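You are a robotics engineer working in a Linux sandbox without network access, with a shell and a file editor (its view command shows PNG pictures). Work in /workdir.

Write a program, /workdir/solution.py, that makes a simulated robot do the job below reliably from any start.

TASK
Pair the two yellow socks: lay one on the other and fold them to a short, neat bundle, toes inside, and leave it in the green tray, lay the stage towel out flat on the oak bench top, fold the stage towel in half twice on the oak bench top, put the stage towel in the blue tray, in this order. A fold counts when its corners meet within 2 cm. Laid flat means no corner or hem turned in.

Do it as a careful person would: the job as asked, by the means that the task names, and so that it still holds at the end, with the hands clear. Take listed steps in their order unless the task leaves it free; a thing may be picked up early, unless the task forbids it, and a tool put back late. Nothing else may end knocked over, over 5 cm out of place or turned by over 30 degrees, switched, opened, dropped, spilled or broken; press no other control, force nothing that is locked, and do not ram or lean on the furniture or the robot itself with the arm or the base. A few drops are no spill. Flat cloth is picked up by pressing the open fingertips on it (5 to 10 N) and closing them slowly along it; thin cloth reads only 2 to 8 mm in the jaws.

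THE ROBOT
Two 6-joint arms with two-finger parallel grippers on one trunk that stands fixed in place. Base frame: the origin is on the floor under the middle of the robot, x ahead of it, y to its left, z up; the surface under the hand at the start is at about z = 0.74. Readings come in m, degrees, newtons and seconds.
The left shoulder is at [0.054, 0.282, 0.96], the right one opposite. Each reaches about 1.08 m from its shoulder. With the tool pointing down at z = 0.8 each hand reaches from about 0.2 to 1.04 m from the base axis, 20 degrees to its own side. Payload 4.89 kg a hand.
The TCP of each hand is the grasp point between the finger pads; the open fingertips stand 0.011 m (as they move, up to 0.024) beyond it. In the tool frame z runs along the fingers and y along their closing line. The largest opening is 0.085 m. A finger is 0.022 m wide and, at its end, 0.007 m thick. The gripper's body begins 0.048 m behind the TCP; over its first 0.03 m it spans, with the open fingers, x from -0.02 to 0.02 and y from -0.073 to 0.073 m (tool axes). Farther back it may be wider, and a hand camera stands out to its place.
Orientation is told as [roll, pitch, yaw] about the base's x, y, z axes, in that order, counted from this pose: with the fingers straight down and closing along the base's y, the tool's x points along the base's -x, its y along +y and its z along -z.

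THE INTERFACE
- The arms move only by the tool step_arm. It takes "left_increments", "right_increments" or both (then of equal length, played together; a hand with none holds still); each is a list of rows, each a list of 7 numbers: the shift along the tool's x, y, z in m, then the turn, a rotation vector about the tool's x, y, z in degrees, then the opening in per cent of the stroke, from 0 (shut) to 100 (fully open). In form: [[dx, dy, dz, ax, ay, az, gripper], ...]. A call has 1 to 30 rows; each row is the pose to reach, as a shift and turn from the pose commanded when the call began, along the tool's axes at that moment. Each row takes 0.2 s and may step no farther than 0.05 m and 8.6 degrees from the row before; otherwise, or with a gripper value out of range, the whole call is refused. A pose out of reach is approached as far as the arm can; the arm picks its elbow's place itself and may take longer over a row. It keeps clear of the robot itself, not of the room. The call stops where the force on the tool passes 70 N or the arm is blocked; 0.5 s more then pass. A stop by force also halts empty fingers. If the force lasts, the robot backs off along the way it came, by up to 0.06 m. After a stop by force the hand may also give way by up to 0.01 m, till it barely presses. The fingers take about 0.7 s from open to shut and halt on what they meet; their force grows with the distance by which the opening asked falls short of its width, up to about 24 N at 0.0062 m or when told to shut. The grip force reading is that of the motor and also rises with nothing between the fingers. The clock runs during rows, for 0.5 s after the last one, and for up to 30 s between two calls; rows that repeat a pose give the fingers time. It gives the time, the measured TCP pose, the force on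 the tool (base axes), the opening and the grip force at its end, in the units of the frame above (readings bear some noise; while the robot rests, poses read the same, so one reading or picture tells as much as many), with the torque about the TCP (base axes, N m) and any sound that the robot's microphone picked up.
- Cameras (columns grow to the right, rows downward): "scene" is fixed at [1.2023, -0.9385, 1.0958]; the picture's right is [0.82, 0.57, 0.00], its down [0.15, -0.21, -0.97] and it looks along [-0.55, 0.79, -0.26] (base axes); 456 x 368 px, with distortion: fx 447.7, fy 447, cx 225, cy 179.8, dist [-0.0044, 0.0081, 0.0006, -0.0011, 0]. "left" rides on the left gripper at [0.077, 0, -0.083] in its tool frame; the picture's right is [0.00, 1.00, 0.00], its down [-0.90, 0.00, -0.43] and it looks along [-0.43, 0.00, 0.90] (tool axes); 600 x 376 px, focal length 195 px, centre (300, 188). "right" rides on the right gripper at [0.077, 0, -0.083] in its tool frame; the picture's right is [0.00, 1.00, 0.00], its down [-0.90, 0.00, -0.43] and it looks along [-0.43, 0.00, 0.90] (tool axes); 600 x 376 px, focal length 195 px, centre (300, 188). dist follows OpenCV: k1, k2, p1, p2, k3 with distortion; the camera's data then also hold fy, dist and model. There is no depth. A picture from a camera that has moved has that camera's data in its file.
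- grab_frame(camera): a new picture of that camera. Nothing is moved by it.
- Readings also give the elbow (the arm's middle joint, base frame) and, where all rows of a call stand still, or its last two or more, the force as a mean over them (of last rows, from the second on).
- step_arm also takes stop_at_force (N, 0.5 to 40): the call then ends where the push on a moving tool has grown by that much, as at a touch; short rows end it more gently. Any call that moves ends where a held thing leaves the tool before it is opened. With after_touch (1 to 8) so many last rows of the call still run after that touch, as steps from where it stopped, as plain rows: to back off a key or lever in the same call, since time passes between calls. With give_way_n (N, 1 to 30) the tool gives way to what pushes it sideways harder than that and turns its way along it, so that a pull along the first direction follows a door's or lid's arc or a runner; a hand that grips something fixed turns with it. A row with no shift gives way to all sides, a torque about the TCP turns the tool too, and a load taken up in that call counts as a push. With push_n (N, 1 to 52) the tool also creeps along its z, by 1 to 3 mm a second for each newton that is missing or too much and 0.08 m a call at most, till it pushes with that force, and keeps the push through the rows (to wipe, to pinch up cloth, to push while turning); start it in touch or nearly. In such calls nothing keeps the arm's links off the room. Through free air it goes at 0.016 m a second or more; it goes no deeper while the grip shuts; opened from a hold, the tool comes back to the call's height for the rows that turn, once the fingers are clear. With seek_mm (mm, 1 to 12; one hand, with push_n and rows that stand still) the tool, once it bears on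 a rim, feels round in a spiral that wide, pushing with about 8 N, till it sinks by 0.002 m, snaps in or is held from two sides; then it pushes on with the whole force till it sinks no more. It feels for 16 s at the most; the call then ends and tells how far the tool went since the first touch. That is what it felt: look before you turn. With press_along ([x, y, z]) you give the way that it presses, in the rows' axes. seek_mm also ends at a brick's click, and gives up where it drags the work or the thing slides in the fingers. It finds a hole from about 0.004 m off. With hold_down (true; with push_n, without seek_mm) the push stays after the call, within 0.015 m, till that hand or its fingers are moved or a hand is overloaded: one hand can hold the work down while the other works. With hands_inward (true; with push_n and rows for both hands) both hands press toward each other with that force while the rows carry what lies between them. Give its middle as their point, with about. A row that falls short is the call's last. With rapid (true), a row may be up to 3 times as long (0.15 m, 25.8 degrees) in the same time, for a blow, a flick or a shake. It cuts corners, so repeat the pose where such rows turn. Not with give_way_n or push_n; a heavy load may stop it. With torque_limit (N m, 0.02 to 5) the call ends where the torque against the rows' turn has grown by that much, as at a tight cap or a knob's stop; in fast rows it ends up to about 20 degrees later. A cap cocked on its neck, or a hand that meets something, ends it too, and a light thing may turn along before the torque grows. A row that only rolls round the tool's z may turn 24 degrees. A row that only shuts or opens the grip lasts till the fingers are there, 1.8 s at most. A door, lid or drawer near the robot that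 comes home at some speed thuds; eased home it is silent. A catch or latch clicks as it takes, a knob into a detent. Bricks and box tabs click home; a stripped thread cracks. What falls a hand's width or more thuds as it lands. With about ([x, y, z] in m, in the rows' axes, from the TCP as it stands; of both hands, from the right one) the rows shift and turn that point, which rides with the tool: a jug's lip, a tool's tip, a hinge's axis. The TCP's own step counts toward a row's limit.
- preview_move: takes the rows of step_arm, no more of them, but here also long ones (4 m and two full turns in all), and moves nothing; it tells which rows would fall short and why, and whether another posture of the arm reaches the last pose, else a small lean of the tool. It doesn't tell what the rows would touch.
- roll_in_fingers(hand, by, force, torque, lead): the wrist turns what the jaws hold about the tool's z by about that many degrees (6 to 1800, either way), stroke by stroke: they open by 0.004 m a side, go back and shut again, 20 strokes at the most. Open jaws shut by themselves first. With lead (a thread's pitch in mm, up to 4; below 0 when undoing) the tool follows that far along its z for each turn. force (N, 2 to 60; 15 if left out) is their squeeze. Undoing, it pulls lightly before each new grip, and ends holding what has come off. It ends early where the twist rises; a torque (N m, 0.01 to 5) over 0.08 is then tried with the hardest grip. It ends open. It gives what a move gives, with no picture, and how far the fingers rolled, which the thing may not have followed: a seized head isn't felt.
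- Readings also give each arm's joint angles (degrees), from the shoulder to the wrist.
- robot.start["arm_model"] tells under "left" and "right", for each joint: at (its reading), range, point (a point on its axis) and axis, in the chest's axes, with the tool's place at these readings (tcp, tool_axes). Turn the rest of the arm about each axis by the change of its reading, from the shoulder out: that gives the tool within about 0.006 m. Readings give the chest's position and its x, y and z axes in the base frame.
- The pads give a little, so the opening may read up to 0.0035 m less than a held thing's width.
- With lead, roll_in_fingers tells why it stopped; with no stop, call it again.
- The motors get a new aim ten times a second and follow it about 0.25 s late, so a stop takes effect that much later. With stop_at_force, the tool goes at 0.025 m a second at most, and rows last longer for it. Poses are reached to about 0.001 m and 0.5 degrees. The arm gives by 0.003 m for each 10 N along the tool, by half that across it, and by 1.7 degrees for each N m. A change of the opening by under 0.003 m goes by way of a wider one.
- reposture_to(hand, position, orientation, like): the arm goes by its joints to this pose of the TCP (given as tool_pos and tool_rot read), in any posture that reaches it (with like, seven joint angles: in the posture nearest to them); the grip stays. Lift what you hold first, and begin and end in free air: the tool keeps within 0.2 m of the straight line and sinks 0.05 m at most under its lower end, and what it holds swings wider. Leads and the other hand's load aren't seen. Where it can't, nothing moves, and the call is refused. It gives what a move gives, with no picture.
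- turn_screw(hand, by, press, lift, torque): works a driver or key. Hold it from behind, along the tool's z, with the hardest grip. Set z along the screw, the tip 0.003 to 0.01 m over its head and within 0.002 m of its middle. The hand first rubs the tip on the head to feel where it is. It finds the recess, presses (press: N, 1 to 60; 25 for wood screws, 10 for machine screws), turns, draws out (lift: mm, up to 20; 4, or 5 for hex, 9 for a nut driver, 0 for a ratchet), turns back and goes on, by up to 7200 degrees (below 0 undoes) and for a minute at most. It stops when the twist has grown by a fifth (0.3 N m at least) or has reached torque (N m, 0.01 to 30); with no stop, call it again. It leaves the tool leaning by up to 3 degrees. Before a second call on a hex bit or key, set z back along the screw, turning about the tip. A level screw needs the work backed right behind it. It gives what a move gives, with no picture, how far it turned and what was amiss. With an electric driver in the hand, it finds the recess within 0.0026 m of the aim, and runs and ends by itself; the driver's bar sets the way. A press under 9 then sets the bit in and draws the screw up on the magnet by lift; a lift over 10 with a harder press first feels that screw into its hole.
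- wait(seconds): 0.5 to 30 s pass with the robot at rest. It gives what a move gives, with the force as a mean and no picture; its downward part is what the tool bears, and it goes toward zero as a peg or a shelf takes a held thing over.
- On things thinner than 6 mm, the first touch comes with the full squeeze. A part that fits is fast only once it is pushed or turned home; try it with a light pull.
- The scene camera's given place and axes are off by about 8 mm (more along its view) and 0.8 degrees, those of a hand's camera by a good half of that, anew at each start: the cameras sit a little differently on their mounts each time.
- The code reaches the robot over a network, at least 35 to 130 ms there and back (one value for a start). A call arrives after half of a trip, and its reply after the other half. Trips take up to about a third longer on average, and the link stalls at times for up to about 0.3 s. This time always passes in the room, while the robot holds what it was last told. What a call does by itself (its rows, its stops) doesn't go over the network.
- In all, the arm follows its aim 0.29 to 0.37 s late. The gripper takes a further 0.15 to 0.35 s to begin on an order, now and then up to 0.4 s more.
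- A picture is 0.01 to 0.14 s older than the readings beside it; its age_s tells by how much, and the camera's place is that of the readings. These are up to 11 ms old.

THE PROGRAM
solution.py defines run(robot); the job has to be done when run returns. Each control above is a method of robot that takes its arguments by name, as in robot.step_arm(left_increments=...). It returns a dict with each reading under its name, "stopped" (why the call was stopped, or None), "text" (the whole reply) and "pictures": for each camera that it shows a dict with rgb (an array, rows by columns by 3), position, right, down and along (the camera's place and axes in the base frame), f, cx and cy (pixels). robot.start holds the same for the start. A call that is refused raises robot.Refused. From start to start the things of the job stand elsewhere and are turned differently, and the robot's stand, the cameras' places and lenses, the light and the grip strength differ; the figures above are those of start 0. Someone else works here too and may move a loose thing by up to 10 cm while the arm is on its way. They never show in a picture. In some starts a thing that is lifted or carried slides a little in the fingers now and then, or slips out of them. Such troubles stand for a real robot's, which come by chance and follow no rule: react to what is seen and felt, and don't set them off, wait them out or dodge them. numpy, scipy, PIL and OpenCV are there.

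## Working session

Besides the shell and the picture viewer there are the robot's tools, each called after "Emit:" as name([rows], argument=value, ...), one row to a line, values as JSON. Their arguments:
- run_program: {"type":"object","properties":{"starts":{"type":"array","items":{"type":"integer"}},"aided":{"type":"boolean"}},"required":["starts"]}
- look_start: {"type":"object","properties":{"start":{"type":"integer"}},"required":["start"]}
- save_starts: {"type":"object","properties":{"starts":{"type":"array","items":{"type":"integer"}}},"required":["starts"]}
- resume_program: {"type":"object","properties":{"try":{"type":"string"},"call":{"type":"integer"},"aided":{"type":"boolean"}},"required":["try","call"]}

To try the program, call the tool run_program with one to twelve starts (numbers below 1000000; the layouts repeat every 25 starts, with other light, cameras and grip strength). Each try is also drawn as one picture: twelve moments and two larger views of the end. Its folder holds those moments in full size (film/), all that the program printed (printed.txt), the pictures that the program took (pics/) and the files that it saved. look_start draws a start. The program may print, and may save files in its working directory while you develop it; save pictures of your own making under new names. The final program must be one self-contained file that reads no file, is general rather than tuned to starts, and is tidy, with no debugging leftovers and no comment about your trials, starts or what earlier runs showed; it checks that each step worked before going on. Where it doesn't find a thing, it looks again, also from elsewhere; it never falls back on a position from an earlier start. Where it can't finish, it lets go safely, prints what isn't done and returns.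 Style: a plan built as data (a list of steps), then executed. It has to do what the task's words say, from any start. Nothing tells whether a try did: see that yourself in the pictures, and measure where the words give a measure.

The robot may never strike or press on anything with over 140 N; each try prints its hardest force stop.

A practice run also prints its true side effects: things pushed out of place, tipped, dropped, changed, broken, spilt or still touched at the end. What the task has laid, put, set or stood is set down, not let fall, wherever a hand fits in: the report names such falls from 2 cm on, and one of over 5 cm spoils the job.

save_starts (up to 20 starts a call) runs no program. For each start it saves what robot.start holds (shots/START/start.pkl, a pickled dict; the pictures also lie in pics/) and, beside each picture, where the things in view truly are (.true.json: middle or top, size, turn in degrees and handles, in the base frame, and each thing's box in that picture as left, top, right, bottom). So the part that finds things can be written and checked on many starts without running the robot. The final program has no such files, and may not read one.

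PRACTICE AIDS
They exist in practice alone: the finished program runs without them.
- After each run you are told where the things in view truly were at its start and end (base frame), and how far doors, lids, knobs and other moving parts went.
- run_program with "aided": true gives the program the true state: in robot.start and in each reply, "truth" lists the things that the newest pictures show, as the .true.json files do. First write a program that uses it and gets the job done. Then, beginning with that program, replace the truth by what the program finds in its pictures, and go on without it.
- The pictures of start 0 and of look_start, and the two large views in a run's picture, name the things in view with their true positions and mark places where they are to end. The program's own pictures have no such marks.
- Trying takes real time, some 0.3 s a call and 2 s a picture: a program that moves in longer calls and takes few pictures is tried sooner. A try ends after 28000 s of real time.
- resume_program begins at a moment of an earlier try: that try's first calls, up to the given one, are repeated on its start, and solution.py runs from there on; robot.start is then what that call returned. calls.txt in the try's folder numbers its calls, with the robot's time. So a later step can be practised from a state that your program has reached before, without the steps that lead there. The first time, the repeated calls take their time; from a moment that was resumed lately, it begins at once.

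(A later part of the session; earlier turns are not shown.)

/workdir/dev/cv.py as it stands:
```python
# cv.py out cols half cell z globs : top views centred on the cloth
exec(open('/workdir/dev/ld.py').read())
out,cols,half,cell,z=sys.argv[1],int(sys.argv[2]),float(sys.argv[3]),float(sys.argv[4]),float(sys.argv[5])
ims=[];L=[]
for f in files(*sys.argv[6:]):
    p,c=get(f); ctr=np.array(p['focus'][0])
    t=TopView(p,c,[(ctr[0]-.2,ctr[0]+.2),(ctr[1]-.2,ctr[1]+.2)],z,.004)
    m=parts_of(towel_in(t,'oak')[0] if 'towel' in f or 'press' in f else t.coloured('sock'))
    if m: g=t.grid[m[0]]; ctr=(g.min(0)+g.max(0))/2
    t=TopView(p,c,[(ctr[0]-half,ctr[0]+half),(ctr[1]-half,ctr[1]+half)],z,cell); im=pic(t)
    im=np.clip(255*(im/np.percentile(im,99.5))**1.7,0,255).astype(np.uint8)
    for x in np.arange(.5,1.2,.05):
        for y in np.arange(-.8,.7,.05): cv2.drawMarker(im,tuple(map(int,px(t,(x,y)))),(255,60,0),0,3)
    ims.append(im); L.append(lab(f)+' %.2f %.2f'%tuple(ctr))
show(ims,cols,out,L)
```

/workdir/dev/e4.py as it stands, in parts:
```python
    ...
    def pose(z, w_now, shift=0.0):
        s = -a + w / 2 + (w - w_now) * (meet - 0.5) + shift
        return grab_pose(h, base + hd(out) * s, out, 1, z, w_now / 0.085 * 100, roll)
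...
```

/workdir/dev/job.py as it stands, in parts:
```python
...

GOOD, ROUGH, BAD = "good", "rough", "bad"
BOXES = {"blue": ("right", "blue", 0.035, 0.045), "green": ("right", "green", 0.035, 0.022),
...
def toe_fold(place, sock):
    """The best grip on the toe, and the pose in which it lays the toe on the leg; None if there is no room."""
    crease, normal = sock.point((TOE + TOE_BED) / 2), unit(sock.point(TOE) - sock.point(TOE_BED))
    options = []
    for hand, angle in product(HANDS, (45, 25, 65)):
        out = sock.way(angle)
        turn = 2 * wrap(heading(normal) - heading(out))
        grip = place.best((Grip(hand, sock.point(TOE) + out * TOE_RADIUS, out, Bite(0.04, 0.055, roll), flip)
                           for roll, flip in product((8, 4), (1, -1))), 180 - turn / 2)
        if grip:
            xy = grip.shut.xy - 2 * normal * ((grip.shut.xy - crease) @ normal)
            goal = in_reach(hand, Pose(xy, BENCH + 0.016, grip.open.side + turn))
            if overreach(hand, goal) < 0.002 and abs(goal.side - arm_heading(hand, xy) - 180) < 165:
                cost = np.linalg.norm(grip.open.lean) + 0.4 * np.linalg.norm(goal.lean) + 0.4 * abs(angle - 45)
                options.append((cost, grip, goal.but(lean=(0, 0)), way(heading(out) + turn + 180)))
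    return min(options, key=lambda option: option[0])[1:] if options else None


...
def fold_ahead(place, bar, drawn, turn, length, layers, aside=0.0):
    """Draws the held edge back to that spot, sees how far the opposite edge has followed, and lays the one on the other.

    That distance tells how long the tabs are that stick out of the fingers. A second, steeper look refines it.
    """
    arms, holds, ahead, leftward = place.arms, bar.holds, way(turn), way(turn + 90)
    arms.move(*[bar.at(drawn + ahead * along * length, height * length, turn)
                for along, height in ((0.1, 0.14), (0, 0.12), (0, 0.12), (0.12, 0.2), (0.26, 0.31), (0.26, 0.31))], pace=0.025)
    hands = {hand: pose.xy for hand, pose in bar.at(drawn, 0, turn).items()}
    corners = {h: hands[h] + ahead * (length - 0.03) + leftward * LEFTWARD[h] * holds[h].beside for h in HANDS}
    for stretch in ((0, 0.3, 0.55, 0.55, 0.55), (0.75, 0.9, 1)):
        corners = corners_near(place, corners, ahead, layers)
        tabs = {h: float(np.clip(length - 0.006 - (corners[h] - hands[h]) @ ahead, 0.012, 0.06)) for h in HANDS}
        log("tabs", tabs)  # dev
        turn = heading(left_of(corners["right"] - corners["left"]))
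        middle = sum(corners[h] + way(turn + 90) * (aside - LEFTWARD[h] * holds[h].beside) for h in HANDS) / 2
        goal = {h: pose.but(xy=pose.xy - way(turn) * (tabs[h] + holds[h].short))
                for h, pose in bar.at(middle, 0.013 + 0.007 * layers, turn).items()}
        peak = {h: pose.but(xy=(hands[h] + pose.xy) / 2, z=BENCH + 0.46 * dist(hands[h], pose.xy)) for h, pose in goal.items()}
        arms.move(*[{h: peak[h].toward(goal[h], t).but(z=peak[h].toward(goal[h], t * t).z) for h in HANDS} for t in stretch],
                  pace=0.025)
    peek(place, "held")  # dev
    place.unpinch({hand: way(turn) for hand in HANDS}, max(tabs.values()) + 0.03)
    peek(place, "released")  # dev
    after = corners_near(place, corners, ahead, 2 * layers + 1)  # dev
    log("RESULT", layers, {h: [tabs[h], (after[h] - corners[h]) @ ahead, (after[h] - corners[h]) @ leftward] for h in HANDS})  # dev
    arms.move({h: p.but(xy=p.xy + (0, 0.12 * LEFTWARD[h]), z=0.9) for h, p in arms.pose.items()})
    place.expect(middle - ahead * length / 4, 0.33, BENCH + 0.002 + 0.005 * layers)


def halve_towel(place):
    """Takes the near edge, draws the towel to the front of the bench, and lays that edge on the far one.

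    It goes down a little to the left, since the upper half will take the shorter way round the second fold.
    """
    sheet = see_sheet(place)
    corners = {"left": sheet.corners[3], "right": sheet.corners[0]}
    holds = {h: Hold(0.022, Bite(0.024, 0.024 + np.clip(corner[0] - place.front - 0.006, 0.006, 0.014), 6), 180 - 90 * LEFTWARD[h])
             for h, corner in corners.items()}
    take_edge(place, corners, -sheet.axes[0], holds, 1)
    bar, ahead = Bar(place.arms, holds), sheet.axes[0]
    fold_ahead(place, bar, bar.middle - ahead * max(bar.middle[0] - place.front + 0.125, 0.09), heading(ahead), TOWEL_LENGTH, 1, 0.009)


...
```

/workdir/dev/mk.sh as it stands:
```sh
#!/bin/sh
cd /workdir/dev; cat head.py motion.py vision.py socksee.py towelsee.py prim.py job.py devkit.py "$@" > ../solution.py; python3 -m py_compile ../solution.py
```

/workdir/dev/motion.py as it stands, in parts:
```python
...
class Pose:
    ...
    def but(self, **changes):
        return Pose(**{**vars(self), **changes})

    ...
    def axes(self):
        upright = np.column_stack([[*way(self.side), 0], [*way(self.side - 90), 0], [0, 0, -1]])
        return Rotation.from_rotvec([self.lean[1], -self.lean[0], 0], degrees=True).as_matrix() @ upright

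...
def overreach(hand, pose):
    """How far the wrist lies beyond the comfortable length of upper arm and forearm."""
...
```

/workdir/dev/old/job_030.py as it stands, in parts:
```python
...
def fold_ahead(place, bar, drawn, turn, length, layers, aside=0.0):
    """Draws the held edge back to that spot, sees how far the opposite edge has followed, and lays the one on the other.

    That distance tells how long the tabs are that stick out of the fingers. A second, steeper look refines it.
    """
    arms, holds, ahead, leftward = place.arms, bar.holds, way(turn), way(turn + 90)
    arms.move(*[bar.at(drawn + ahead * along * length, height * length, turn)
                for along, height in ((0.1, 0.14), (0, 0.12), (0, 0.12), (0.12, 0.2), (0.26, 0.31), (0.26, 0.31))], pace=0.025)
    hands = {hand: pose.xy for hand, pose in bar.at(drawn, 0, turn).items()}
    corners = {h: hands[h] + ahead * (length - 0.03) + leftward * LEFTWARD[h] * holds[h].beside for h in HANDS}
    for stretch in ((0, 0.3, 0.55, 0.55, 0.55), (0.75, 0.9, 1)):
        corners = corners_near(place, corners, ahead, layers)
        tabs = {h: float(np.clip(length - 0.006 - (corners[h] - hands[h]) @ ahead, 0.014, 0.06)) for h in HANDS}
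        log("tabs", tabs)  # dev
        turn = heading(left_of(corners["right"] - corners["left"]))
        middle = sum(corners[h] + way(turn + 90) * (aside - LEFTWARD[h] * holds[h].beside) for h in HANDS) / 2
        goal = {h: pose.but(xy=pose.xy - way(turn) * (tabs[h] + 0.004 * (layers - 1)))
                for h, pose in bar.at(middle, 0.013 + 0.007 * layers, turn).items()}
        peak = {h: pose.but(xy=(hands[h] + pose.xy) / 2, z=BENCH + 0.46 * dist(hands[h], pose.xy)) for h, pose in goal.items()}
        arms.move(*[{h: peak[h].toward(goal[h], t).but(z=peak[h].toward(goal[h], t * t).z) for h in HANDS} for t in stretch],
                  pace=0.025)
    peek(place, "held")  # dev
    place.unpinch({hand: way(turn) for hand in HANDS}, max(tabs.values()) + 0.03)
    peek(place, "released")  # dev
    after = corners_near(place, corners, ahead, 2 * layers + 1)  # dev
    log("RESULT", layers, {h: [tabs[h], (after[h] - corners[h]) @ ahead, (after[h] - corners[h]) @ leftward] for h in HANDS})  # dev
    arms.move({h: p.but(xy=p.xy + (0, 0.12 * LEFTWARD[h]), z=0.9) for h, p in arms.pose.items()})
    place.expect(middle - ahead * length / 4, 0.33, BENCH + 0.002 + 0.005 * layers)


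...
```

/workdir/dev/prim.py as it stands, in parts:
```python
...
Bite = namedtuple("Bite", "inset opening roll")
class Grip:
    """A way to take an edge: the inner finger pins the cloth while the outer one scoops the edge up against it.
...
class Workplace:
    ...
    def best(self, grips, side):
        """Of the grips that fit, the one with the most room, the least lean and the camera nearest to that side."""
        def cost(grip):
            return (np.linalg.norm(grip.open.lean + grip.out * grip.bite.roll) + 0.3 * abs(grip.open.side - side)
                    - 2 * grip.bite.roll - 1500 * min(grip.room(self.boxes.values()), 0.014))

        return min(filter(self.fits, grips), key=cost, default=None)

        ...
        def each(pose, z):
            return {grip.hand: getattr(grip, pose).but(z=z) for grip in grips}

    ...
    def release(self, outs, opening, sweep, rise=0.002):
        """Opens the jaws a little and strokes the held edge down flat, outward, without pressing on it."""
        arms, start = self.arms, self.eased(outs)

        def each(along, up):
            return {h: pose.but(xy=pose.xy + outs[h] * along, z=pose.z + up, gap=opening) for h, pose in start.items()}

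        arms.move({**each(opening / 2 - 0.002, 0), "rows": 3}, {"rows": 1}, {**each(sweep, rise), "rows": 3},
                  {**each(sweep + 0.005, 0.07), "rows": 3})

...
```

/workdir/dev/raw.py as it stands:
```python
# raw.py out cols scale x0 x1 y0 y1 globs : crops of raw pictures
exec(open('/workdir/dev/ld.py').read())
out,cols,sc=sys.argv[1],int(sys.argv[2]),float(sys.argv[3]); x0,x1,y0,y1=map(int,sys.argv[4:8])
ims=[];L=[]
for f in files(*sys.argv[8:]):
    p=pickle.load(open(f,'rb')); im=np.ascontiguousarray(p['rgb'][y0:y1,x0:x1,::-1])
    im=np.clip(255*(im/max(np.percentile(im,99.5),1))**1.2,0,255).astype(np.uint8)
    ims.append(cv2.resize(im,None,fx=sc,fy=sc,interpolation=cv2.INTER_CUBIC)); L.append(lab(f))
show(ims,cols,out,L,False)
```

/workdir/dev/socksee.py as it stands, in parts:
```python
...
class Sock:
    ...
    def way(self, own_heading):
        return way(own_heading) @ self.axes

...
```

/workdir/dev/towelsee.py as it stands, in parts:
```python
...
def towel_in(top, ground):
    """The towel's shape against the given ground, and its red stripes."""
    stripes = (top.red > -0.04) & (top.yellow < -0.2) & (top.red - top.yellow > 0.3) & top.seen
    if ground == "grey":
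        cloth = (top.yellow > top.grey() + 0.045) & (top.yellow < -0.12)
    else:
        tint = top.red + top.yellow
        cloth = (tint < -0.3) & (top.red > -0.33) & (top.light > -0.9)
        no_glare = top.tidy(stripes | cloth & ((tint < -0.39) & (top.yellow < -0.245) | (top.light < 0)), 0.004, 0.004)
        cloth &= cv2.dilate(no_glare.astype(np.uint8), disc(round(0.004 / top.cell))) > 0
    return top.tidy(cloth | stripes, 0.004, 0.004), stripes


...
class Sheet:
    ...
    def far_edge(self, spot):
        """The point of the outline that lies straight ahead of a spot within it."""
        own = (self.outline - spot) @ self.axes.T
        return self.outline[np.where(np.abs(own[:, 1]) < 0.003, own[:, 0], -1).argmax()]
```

```bash
cd /workdir/dev; sed -i 's/top.yellow < -0.245/top.yellow < -0.24/' towelsee.py; python3 - <<'E'
s=open('job.py').read()
def rep(a,b):
    global s
    assert s.count(a)==1,a
    s=s.replace(a,b)
rep('GOOD, ROUGH, BAD = "good", "rough", "bad"','GOOD, BAD = "good", "bad"')
rep('Bite(0.024, 0.024 + np.clip(','Bite(0.019, 0.019 + np.clip(')
rep('ahead, 0.012, 0.06))','ahead, 0.014, 0.06))')
rep('place.front + 0.125, 0.09)','place.front + 0.14, 0.09)')
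rep('''Bite(0.04, 0.055, roll), flip)
                       for roll, flip in product((18, 13, 8), (1, -1))), 270)''','''Bite(0.042, 0.056, roll), flip)
                       for roll, flip in product((21, 18), (1, -1))), 270)''')
open('job.py','w').write(s)
s=open('prim.py').read()
rep('''        def each(along, up):
            return {h: pose.but(xy=pose.xy + outs[h] * along, z=pose.z + up, gap=opening) for h, pose in start.items()}
''','''        def each(along, up, gap=opening):
            return {h: pose.but(xy=pose.xy + outs[h] * along, z=pose.z + up, gap=gap) for h, pose in start.items()}
''')
rep('''{**each(sweep + 0.005, 0.07), "rows": 3})''','''{**each(sweep + 0.004, rise + 0.012, opening + 0.026), "rows": 3}, {"rows": 2}, each(sweep + 0.005, 0.07, opening + 0.026))''')
open('prim.py','w').write(s)
E
python3 t15.py | head -3; cat > t17.py <<'E'
exec(open('/workdir/dev/ld.py').read())
for x,y in ((.82,.07),(.80,.07),(.82,.03),(.80,.03),(.80,-.05),(.83,.09)):
    print(x,y,[(r,np.round(g.open.lean).tolist(),round(overreach('right',g.open),3)) for r in (21,18) for g in [Grip('right',np.array([x,y]),way(6),Bite(.042,.056,r),-1)]])
E
python3 t17.py
```

```text
72.4 128 031_L_press_first_fold [-0.63 -0.55 -0.32] 0.074752
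19.0 128 042_L_quarter_towel [-0.59 -0.5  -0.33] 0.03726
3.6 124 026_R_halve_towel [-0.46 -0.45 -0.32] 0.022591999999999998
0.82 0.07 [(21, [-24.0, 32.0], np.float64(0.01)), (18, [-21.0, 29.0], np.float64(-0.0))]
0.8 0.07 [(21, [-24.0, 26.0], np.float64(-0.0)), (18, [-20.0, 18.0], np.float64(-0.0))]
0.82 0.03 [(21, [-24.0, 29.0], np.float64(-0.0)), (18, [-20.0, 19.0], np.float64(-0.0))]
0.8 0.03 [(21, [-23.0, 16.0], np.float64(-0.0)), (18, [-19.0, 8.0], np.float64(-0.0))]
0.8 -0.05 [(21, [-21.0, -2.0], np.float64(-0.004)), (18, [-18.0, -2.0], np.float64(-0.018))]
0.83 0.09 [(21, [-24.0, 32.0], np.float64(0.027)), (18, [-22.0, 34.0], np.float64(0.011))]
```

```bash
cd /workdir/dev; python3 - <<'E'
s=open('job.py').read()
def rep(a,b):
    global s
    assert s.count(a)==1,a
    s=s.replace(a,b)
rep('''    grip = place.best((Grip("right", sheet.far_edge(heart), sheet.axes[0], Bite(0.042, 0.056, roll), flip)
                       for roll, flip in product((21, 18), (1, -1))), 270)
''','''    grips = [Grip("right", sheet.far_edge(heart), sheet.axes[0], Bite(0.042, 0.056, roll), -1) for roll in (21, 18, 14)]
    grip = place.best(grips[:2], 270) or place.best(grips[2:], 270)
''')
open('job.py','w').write(s)
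E
python3 - <<'E'
exec(open('/workdir/dev/ld.py').read())
print([Grip('right',np.array([.8,.0]),way(6),Bite(.042,.056,18),f).open.side for f in (1,-1)])
E
./mk.sh
```

```text
[96.0, 276.0]
```

Emit:
run_program(starts=[150,151,153,154,157,158,163,165,169,170,171,174], aided=true)

```text
start 150: the program ran to its end; ended at 309 s after 148 calls; force stops 0; side effects: none; picture: runs/032_start150/film.png
truly, at the start (base frame, m): green tray inside top [0.943, -0.358, 0.744], turned -87.0 degrees; yellow sock middle [0.729, 0.008, 0.742]; yellow sock middle [0.891, 0.009, 0.743]; stage towel middle [0.809, 0.403, 0.768]; oak bench top top [0.949, -0.15, 0.74], turned -90.0 degrees; blue tray inside top [0.711, -0.434, 0.744], turned -89.0 degrees; blue tray middle [0.711, -0.434, 0.757], turned -89.0 degrees; grey basket middle [0.832, 0.406, 0.775], turned -94.0 degrees
truly, at the end (base frame, m): green tray inside top [0.943, -0.358, 0.744], turned -87.0 degrees; yellow sock middle [0.945, -0.366, 0.76]; yellow sock middle [0.95, -0.366, 0.76]; stage towel middle [0.71, -0.419, 0.757]; oak bench top top [0.949, -0.15, 0.74], turned -90.0 degrees; blue tray inside top [0.711, -0.434, 0.744], turned -89.0 degrees; blue tray middle [0.711, -0.434, 0.757], turned -89.0 degrees; grey basket middle [0.83, 0.406, 0.775], turned -94.0 degrees

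start 151: the program ran to its end; ended at 292 s after 144 calls; force stops 0; side effects: none; picture: runs/032_start151/film.png
truly, at the start (base frame, m): green tray inside top [0.935, -0.426, 0.744], turned -93.0 degrees; yellow sock middle [0.891, -0.058, 0.742]; yellow sock middle [0.68, -0.083, 0.743]; stage towel middle [0.809, 0.352, 0.768]; oak bench top top [0.949, -0.2, 0.74], turned -90.0 degrees; blue tray inside top [0.697, -0.424, 0.744], turned -94.0 degrees; blue tray middle [0.697, -0.424, 0.757], turned -94.0 degrees; grey basket middle [0.841, 0.331, 0.775], turned -88.0 degrees
truly, at the end (base frame, m): green tray inside top [0.935, -0.426, 0.744], turned -93.0 degrees; yellow sock middle [0.937, -0.418, 0.759]; yellow sock middle [0.929, -0.418, 0.759]; stage towel middle [0.69, -0.425, 0.756]; oak bench top top [0.949, -0.2, 0.74], turned -90.0 degrees; blue tray inside top [0.697, -0.424, 0.744], turned -94.0 degrees; blue tray middle [0.697, -0.424, 0.757], turned -94.0 degrees; grey basket middle [0.846, 0.339, 0.775], turned -87.0 degrees

start 153: the program ran to its end; ended at 326 s after 151 calls; force stops 0; side effects: none; picture: runs/032_start153/film.png
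truly, at the start (base frame, m): green tray inside top [0.941, -0.369, 0.744], turned -85.0 degrees; yellow sock middle [0.891, -0.034, 0.742]; yellow sock middle [0.73, -0.007, 0.743]; stage towel middle [0.809, 0.402, 0.768]; oak bench top top [0.949, -0.15, 0.74], turned -90.0 degrees; blue tray inside top [0.692, -0.44, 0.744], turned -93.0 degrees
truly, at the end (base frame, m): green tray inside top [0.941, -0.369, 0.744], turned -85.0 degrees; yellow sock middle [0.935, -0.367, 0.76]; yellow sock middle [0.953, -0.37, 0.759]; stage towel middle [0.69, -0.444, 0.757]; oak bench top top [0.949, -0.15, 0.74], turned -90.0 degrees; blue tray inside top [0.692, -0.44, 0.744], turned -93.0 degrees; blue tray middle [0.692, -0.44, 0.757], turned -93.0 degrees; grey basket middle [0.837, 0.385, 0.775], turned -90.0 degrees
fold the socks to a bundle: the pinch missed

start 154: the program ran to its end; ended at 283 s after 144 calls; force stops 0; side effects: none; picture: runs/032_start154/film.png
truly, at the start (base frame, m): green tray inside top [0.924, -0.422, 0.744], turned -91.0 degrees; yellow sock middle [0.729, -0.055, 0.742]; yellow sock middle [0.891, -0.069, 0.743]; stage towel middle [0.808, 0.353, 0.767]; oak bench top top [0.949, -0.2, 0.74], turned -90.0 degrees; blue tray inside top [0.701, -0.424, 0.744], turned -88.0 degrees; grey basket middle [0.848, 0.371, 0.775], turned -91.0 degrees; blue tray middle [0.701, -0.424, 0.757], turned -88.0 degrees
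truly, at the end (base frame, m): green tray inside top [0.924, -0.422, 0.744], turned -91.0 degrees; yellow sock middle [0.913, -0.427, 0.76]; yellow sock middle [0.924, -0.428, 0.759]; stage towel middle [0.696, -0.418, 0.756]; oak bench top top [0.949, -0.2, 0.74], turned -90.0 degrees; blue tray inside top [0.701, -0.424, 0.744], turned -88.0 degrees; blue tray middle [0.701, -0.424, 0.757], turned -88.0 degrees; grey basket middle [0.848, 0.371, 0.775], turned -91.0 degrees

start 157: the program ran to its end; ended at 297 s after 144 calls; force stops 0; side effects: none; picture: runs/032_start157/film.png
truly, at the start (base frame, m): green tray inside top [0.933, -0.516, 0.744], turned -91.0 degrees; yellow sock middle [0.68, -0.148, 0.742]; yellow sock middle [0.94, -0.188, 0.743]; stage towel middle [0.809, 0.252, 0.767]; oak bench top top [0.949, -0.3, 0.74], turned -90.0 degrees; blue tray inside top [0.696, -0.544, 0.744], turned -85.0 degrees; blue tray middle [0.696, -0.544, 0.757], turned -85.0 degrees; green tray middle [0.933, -0.516, 0.757], turned -91.0 degrees; grey basket middle [0.822, 0.222, 0.775], turned -90.0 degrees
truly, at the end (base frame, m): green tray inside top [0.933, -0.516, 0.744], turned -91.0 degrees; yellow sock middle [0.919, -0.509, 0.759]; yellow sock middle [0.933, -0.512, 0.76]; stage towel middle [0.691, -0.555, 0.756]; oak bench top top [0.949, -0.3, 0.74], turned -90.0 degrees; blue tray inside top [0.696, -0.544, 0.744], turned -85.0 degrees; blue tray middle [0.696, -0.544, 0.757], turned -85.0 degrees; grey basket middle [0.819, 0.233, 0.775], turned -89.0 degrees

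start 158: the program ran to its end; ended at 325 s after 148 calls; force stops 0; side effects: none; picture: runs/032_start158/film.png
truly, at the start (base frame, m): green tray inside top [0.934, -0.298, 0.744], turned -93.0 degrees; yellow sock middle [0.73, 0.052, 0.742]; yellow sock middle [0.94, 0.028, 0.743]; stage towel middle [0.808, 0.453, 0.767]; oak bench top top [0.949, -0.1, 0.74], turned -90.0 degrees; blue tray inside top [0.692, -0.326, 0.744], turned -90.0 degrees; grey basket middle [0.816, 0.458, 0.775], turned -87.0 degrees; blue tray middle [0.692, -0.326, 0.757], turned -90.0 degrees
truly, at the end (base frame, m): green tray inside top [0.934, -0.298, 0.744], turned -93.0 degrees; yellow sock middle [0.922, -0.299, 0.759]; yellow sock middle [0.927, -0.301, 0.759]; stage towel middle [0.689, -0.326, 0.756]; oak bench top top [0.949, -0.1, 0.74], turned -90.0 degrees; blue tray inside top [0.692, -0.326, 0.744], turned -90.0 degrees; blue tray middle [0.692, -0.326, 0.757], turned -90.0 degrees; grey basket middle [0.801, 0.436, 0.775], turned -87.0 degrees

start 163: the program ran to its end; ended at 313 s after 147 calls; force stops 0; side effects: none; picture: runs/032_start163/film.png
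truly, at the start (base frame, m): green tray inside top [0.93, -0.31, 0.744], turned -83.0 degrees; yellow sock middle [0.89, 0.051, 0.742]; yellow sock middle [0.73, 0.018, 0.743]; stage towel middle [0.809, 0.452, 0.768]; oak bench top top [0.949, -0.1, 0.74], turned -90.0 degrees; blue tray inside top [0.7, -0.359, 0.744], turned -90.0 degrees; blue tray middle [0.7, -0.359, 0.757], turned -90.0 degrees; grey basket middle [0.855, 0.46, 0.775], turned -90.0 degrees
truly, at the end (base frame, m): green tray inside top [0.93, -0.31, 0.744], turned -83.0 degrees; yellow sock middle [0.935, -0.306, 0.759]; yellow sock middle [0.927, -0.308, 0.759]; stage towel middle [0.694, -0.359, 0.758]; oak bench top top [0.949, -0.1, 0.74], turned -90.0 degrees; blue tray inside top [0.7, -0.359, 0.744], turned -90.0 degrees; blue tray middle [0.7, -0.359, 0.757], turned -90.0 degrees; grey basket middle [0.83, 0.432, 0.775], turned -90.0 degrees

start 165: the program ran to its end; ended at 276 s after 138 calls; force stops 0; side effects: none; picture: runs/032_start165/film.png
truly, at the start (base frame, m): green tray inside top [0.937, -0.519, 0.744], turned -98.0 degrees; yellow sock middle [0.729, -0.159, 0.742]; yellow sock middle [0.94, -0.173, 0.743]; stage towel middle [0.809, 0.252, 0.767]; oak bench top top [0.949, -0.3, 0.74], turned -90.0 degrees; blue tray inside top [0.701, -0.606, 0.744], turned -87.0 degrees; grey basket middle [0.829, 0.238, 0.775], turned -97.0 degrees
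truly, at the end (base frame, m): yellow sock middle [0.926, -0.518, 0.759]; yellow sock middle [0.929, -0.517, 0.759]; stage towel middle [0.694, -0.613, 0.756]; oak bench top top [0.949, -0.3, 0.74], turned -90.0 degrees; blue tray inside top [0.701, -0.606, 0.744], turned -87.0 degrees; blue tray middle [0.701, -0.606, 0.757], turned -87.0 degrees; grey basket middle [0.829, 0.238, 0.775], turned -97.0 degrees

start 169: the program ran to its end; ended at 310 s after 146 calls; force stops 0; side effects: none; picture: runs/032_start169/film.png
truly, at the start (base frame, m): green tray inside top [0.943, -0.372, 0.744], turned -94.0 degrees; yellow sock middle [0.939, 0.017, 0.742]; yellow sock middle [0.68, -0.04, 0.743]; stage towel middle [0.809, 0.403, 0.768]; oak bench top top [0.95, -0.15, 0.74], turned -90.0 degrees; blue tray inside top [0.691, -0.416, 0.744], turned -90.0 degrees; blue tray middle [0.691, -0.416, 0.757], turned -90.0 degrees
truly, at the end (base frame, m): green tray inside top [0.943, -0.372, 0.744], turned -94.0 degrees; yellow sock middle [0.938, -0.37, 0.76]; yellow sock middle [0.948, -0.373, 0.759]; stage towel middle [0.681, -0.418, 0.757]; oak bench top top [0.95, -0.15, 0.74], turned -90.0 degrees; blue tray inside top [0.691, -0.416, 0.744], turned -90.0 degrees; blue tray middle [0.691, -0.416, 0.757], turned -90.0 degrees; grey basket middle [0.842, 0.397, 0.775], turned -90.0 degrees

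start 170: the program ran to its end; ended at 298 s after 144 calls; force stops 0; side effects: none; picture: runs/032_start170/film.png
truly, at the start (base frame, m): green tray inside top [0.936, -0.431, 0.744], turned -91.0 degrees; yellow sock middle [0.891, -0.078, 0.742]; yellow sock middle [0.729, -0.05, 0.743]; stage towel middle [0.809, 0.352, 0.767]; oak bench top top [0.949, -0.2, 0.74], turned -90.0 degrees; blue tray inside top [0.704, -0.49, 0.744], turned -90.0 degrees; blue tray middle [0.704, -0.49, 0.757], turned -90.0 degrees; grey basket middle [0.846, 0.329, 0.775], turned -88.0 degrees
truly, at the end (base frame, m): green tray inside top [0.936, -0.431, 0.744], turned -91.0 degrees; yellow sock middle [0.95, -0.43, 0.759]; yellow sock middle [0.949, -0.432, 0.76]; stage towel middle [0.698, -0.497, 0.758]; oak bench top top [0.949, -0.2, 0.74], turned -90.0 degrees; blue tray inside top [0.704, -0.49, 0.744], turned -90.0 degrees; blue tray middle [0.704, -0.49, 0.757], turned -90.0 degrees; grey basket middle [0.847, 0.329, 0.775], turned -88.0 degrees

start 171: the program ran to its end; ended at 282 s after 139 calls; force stops 0; side effects: none; picture: runs/032_start171/film.png
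truly, at the start (base frame, m): green tray inside top [0.942, -0.393, 0.744], turned -87.0 degrees; yellow sock middle [0.73, -0.06, 0.742]; yellow sock middle [0.94, -0.051, 0.743]; stage towel middle [0.809, 0.353, 0.768]; oak bench top top [0.949, -0.2, 0.74], turned -90.0 degrees; blue tray inside top [0.699, -0.416, 0.744], turned -90.0 degrees; grey basket middle [0.818, 0.352, 0.775], turned -95.0 degrees; blue tray middle [0.699, -0.416, 0.757], turned -90.0 degrees
truly, at the end (base frame, m): green tray inside top [0.942, -0.393, 0.744], turned -87.0 degrees; yellow sock middle [0.929, -0.397, 0.76]; yellow sock middle [0.925, -0.397, 0.76]; stage towel middle [0.687, -0.424, 0.756]; oak bench top top [0.949, -0.2, 0.74], turned -90.0 degrees; blue tray inside top [0.699, -0.416, 0.744], turned -90.0 degrees; blue tray middle [0.699, -0.416, 0.757], turned -90.0 degrees; grey basket middle [0.818, 0.352, 0.775], turned -95.0 degrees

start 174: the program ran to its end; ended at 309 s after 153 calls; force stops 0; side effects: none; picture: runs/032_start174/film.png
truly, at the start (base frame, m): green tray inside top [0.93, -0.38, 0.744], turned -90.0 degrees; yellow sock middle [0.729, -0.028, 0.742]; yellow sock middle [0.94, -0.012, 0.743]; stage towel middle [0.809, 0.402, 0.767]; oak bench top top [0.949, -0.15, 0.74], turned -90.0 degrees; blue tray inside top [0.707, -0.427, 0.744], turned -92.0 degrees; blue tray middle [0.707, -0.427, 0.757], turned -92.0 degrees; grey basket middle [0.816, 0.407, 0.775], turned -89.0 degrees; green tray middle [0.93, -0.38, 0.757], turned -90.0 degrees
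truly, at the end (base frame, m): green tray inside top [0.93, -0.38, 0.744], turned -90.0 degrees; yellow sock middle [0.925, -0.357, 0.76]; yellow sock middle [0.931, -0.358, 0.76]; stage towel middle [0.699, -0.417, 0.757]; oak bench top top [0.949, -0.15, 0.74], turned -90.0 degrees; blue tray inside top [0.707, -0.427, 0.744], turned -92.0 degrees; blue tray middle [0.707, -0.427, 0.757], turned -92.0 degrees; grey basket middle [0.83, 0.406, 0.775], turned -88.0 degrees
```

```bash
cd /workdir/dev; python3 cv.py a 4 .16 .001 .758 '032_start*:stow_towel'; python3 cv.py b 4 .14 .00088 .752 '032_start*:press_second'; python3 cv.py c 4 .2 .00125 .748 '032_start*:press_first'; python3 t13.py '032_*'; grep -c TROUBLE ../runs/032_*/log.txt; for d in ../runs/032_*; do echo -n "${d##*/} "; awk '/== stow_towel/{f=1} f' $d/log.txt | grep -E 'push_n|peel' | sed -e 's/.*s2[0-9]* l\(\[[^]]*\]\).*gap/\1/' | tr '\n' ' '; awk '/== stow_towel/{f=1} f' $d/log.txt | grep '^\[' | tail -5 | head -1 | grep -o 'gap.*'; done
```

```text
032_start150 | l g2.6 nerr +0 bite 16 est 18 ferr -1 z3 far-hand 19 over -5 bot216 | r g2.5 nerr +1 bite 14 est 18 ferr +2 z14 far-hand 16 over +3 bot213 | skew 1 -> -1
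032_start151 | l g2.2 nerr +0 bite 14 est 15 ferr -2 z3 far-hand 16 over +1 bot212 | r g1.6 nerr -2 bite 12 est 14 ferr +1 z14 far-hand 14 over +0 bot214 | skew -6 -> 4
032_start153 | l g2.3 nerr -2 bite 13 est 17 ferr -2 z6 far-hand 18 over -2 bot216 | r g2.5 nerr +1 bite 14 est 14 ferr +7 z15 far-hand  8 over +2 bot208 | skew 4 -> 3
032_start154 | l g2.6 nerr +0 bite 14 est 17 ferr -2 z3 far-hand 20 over -2 bot216 | r g2.6 nerr +1 bite 15 est 19 ferr +5 z11 far-hand 13 over +0 bot212 | skew -1 -> -12
032_start157 | l g5.1 nerr +0 bite 14 est 20 ferr -4 z5 far-hand 24 over -5 bot215 | r g2.8 nerr +1 bite 15 est 14 ferr +4 z12 far-hand 10 over +0 bot210 | skew -5 -> -6
032_start158 | l g2.8 nerr +0 bite 16 est 14 ferr +1 z3 far-hand 12 over -1 bot211 | r g2.8 nerr +1 bite 14 est 14 ferr +1 z10 far-hand 15 over +0 bot213 | skew 28 -> 26
032_start163 | l g2.8 nerr -1 bite 15 est 15 ferr -1 z6 far-hand 16 over -1 bot214 | r g2.9 nerr +1 bite 13 est 16 ferr +3 z14 far-hand 15 over +0 bot211 | skew 14 -> 12
032_start165 | l g4.0 nerr +0 bite 14 est 14 ferr +0 z7 far-hand 14 over -2 bot214 | r g2.8 nerr +1 bite 15 est 14 ferr +4 z11 far-hand 11 over +2 bot213 | skew 0 -> 1
032_start169 | l g2.3 nerr -1 bite 14 est 14 ferr -1 z8 far-hand 14 over +4 bot214 | r g2.5 nerr +2 bite 16 est 14 ferr +6 z12 far-hand  9 over +1 bot211 | skew 3 -> 4
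032_start170 | l g2.8 nerr +0 bite 14 est 16 ferr -1 z4 far-hand 18 over -2 bot216 | r g2.9 nerr +3 bite 17 est 14 ferr +5 z11 far-hand  9 over +0 bot212 | skew -2 -> -7
032_start171 | l g3.2 nerr +0 bite 14 est 15 ferr -2 z10 far-hand 18 over -2 bot217 | r g2.9 nerr +0 bite 14 est 14 ferr +2 z11 far-hand 11 over +0 bot212 | skew -4 -> -7
032_start174 | l g3.7 nerr -2 bite 12 est 14 ferr +0 z3 far-hand 13 over -3 bot213 | r g2.3 nerr -9 bite  6 est 14 ferr -7 z12 far-hand 22 over +0 bot210 | skew 8 -> 16
../runs/032_start150/log.txt:0
../runs/032_start151/log.txt:0
../runs/032_start153/log.txt:1
../runs/032_start154/log.txt:0
../runs/032_start157/log.txt:0
../runs/032_start158/log.txt:0
../runs/032_start163/log.txt:0
../runs/032_start165/log.txt:0
../runs/032_start169/log.txt:0
../runs/032_start170/log.txt:0
../runs/032_start171/log.txt:0
../runs/032_start174/log.txt:0
032_start150 [-19.0, 14.0] 7.1 peel right 8 111 gap 6.5
032_start151 [-18.0, 11.0] 8.0 peel right 0 110 gap 6.7
032_start153 [-19.0, 15.0] 8.5 peel right 0 110 gap 7.6
032_start154 [-21.0, 10.0] 10.1 peel right 0 113 gap 7.5
032_start157 [-21.0, 0.0] 18.8 peel right 0 110 gap 11.9
032_start158 [-20.0, 28.0] 13.0 peel right 0 111 gap 6.9
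032_start163 [-19.0, 21.0] 14.2 peel right 0 113 gap 7.2
032_start165 [-21.0, -1.0] 8.9 peel right 0 111 gap 7.2
032_start169 [-20.0, 17.0] 7.4 peel right 11 111 gap 6.4
032_start170 [-21.0, 3.0] 8.3 peel right 0 113 gap 7.5
032_start171 [-18.0, 6.0] 9.1 peel right 0 110 gap 7.7
032_start174 [-19.0, 28.0] 10.4 peel right 0 111 gap 8.3
```

View /workdir/view/a.png

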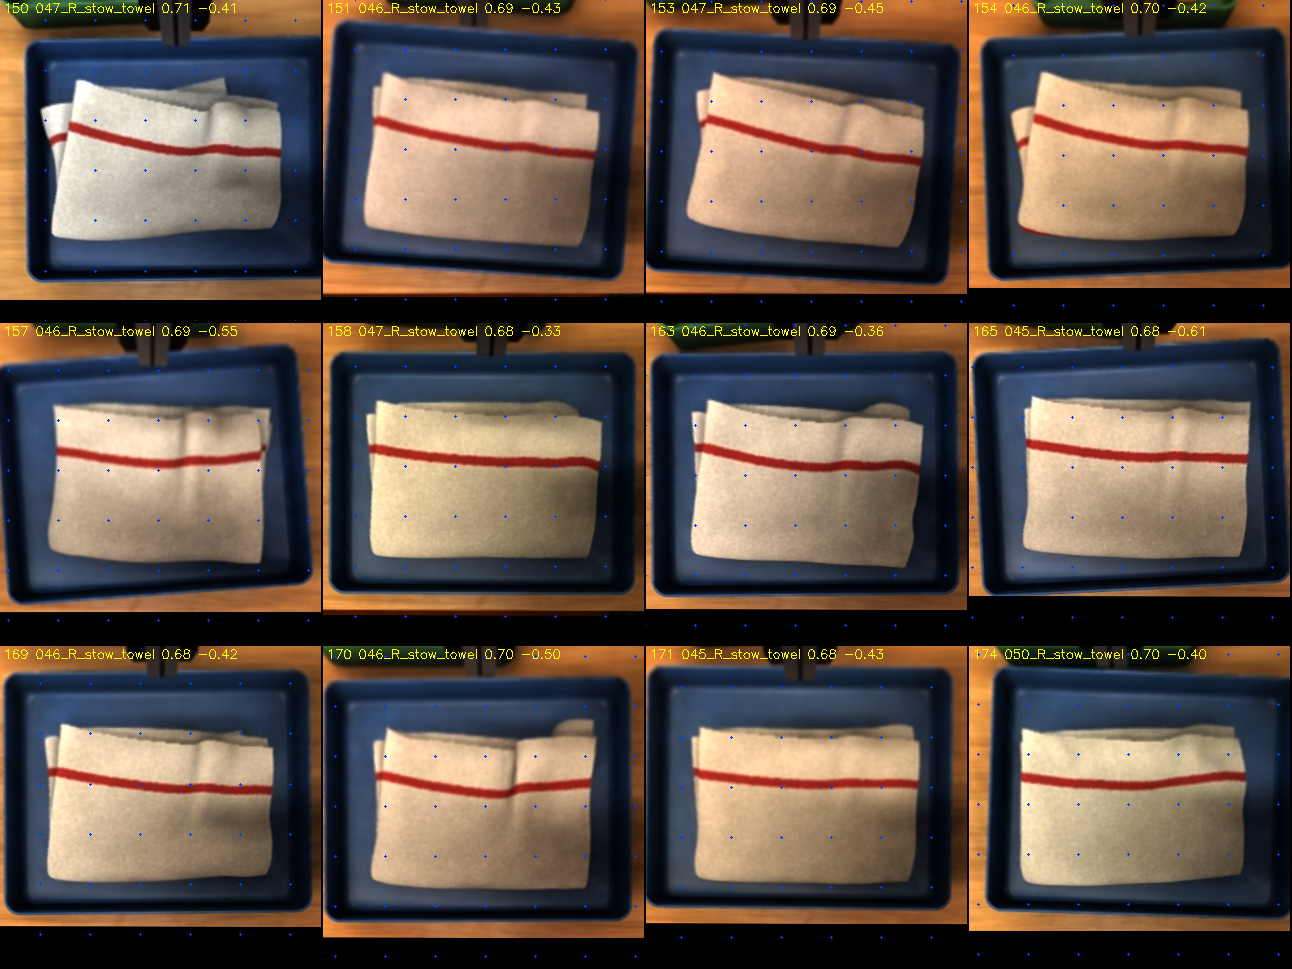

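View /workdir/view/b.png

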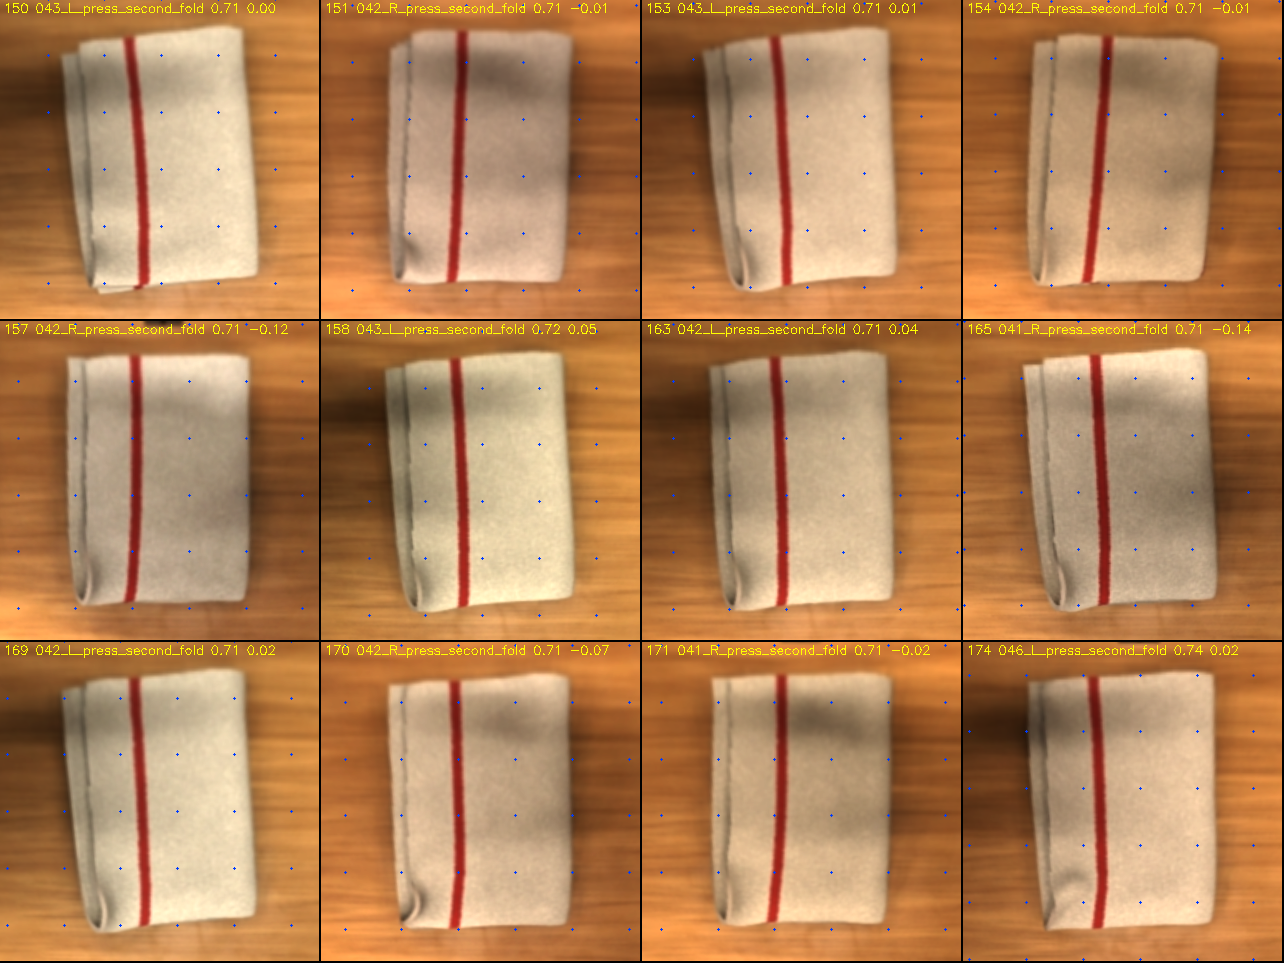

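View /workdir/view/c.png

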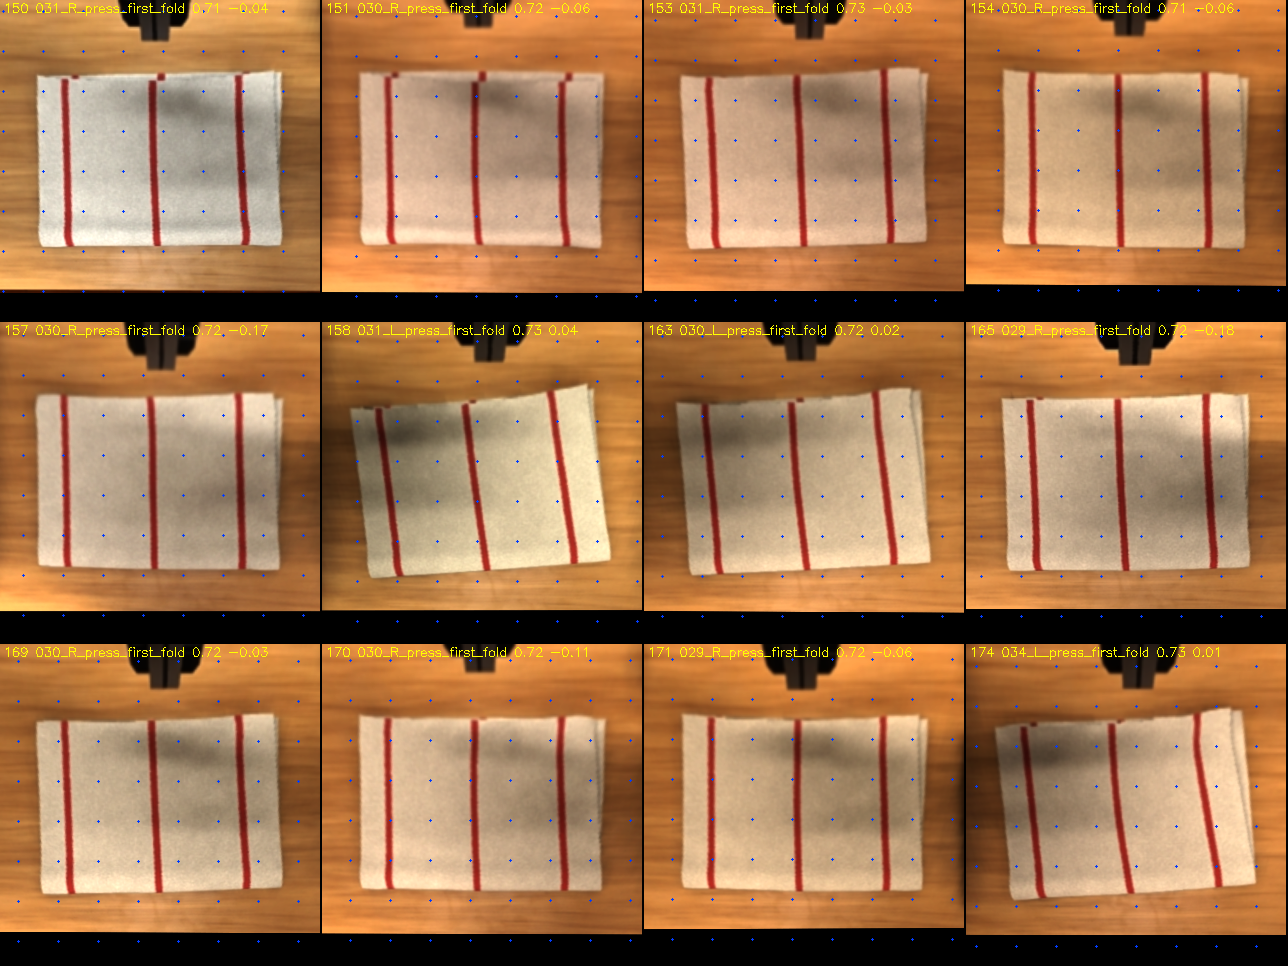

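```bash
cd /workdir/dev; python3 raw.py a 4 1.5 190 410 90 300 '032_start*:stow_towel@-2'
```

```text
(no output)
```

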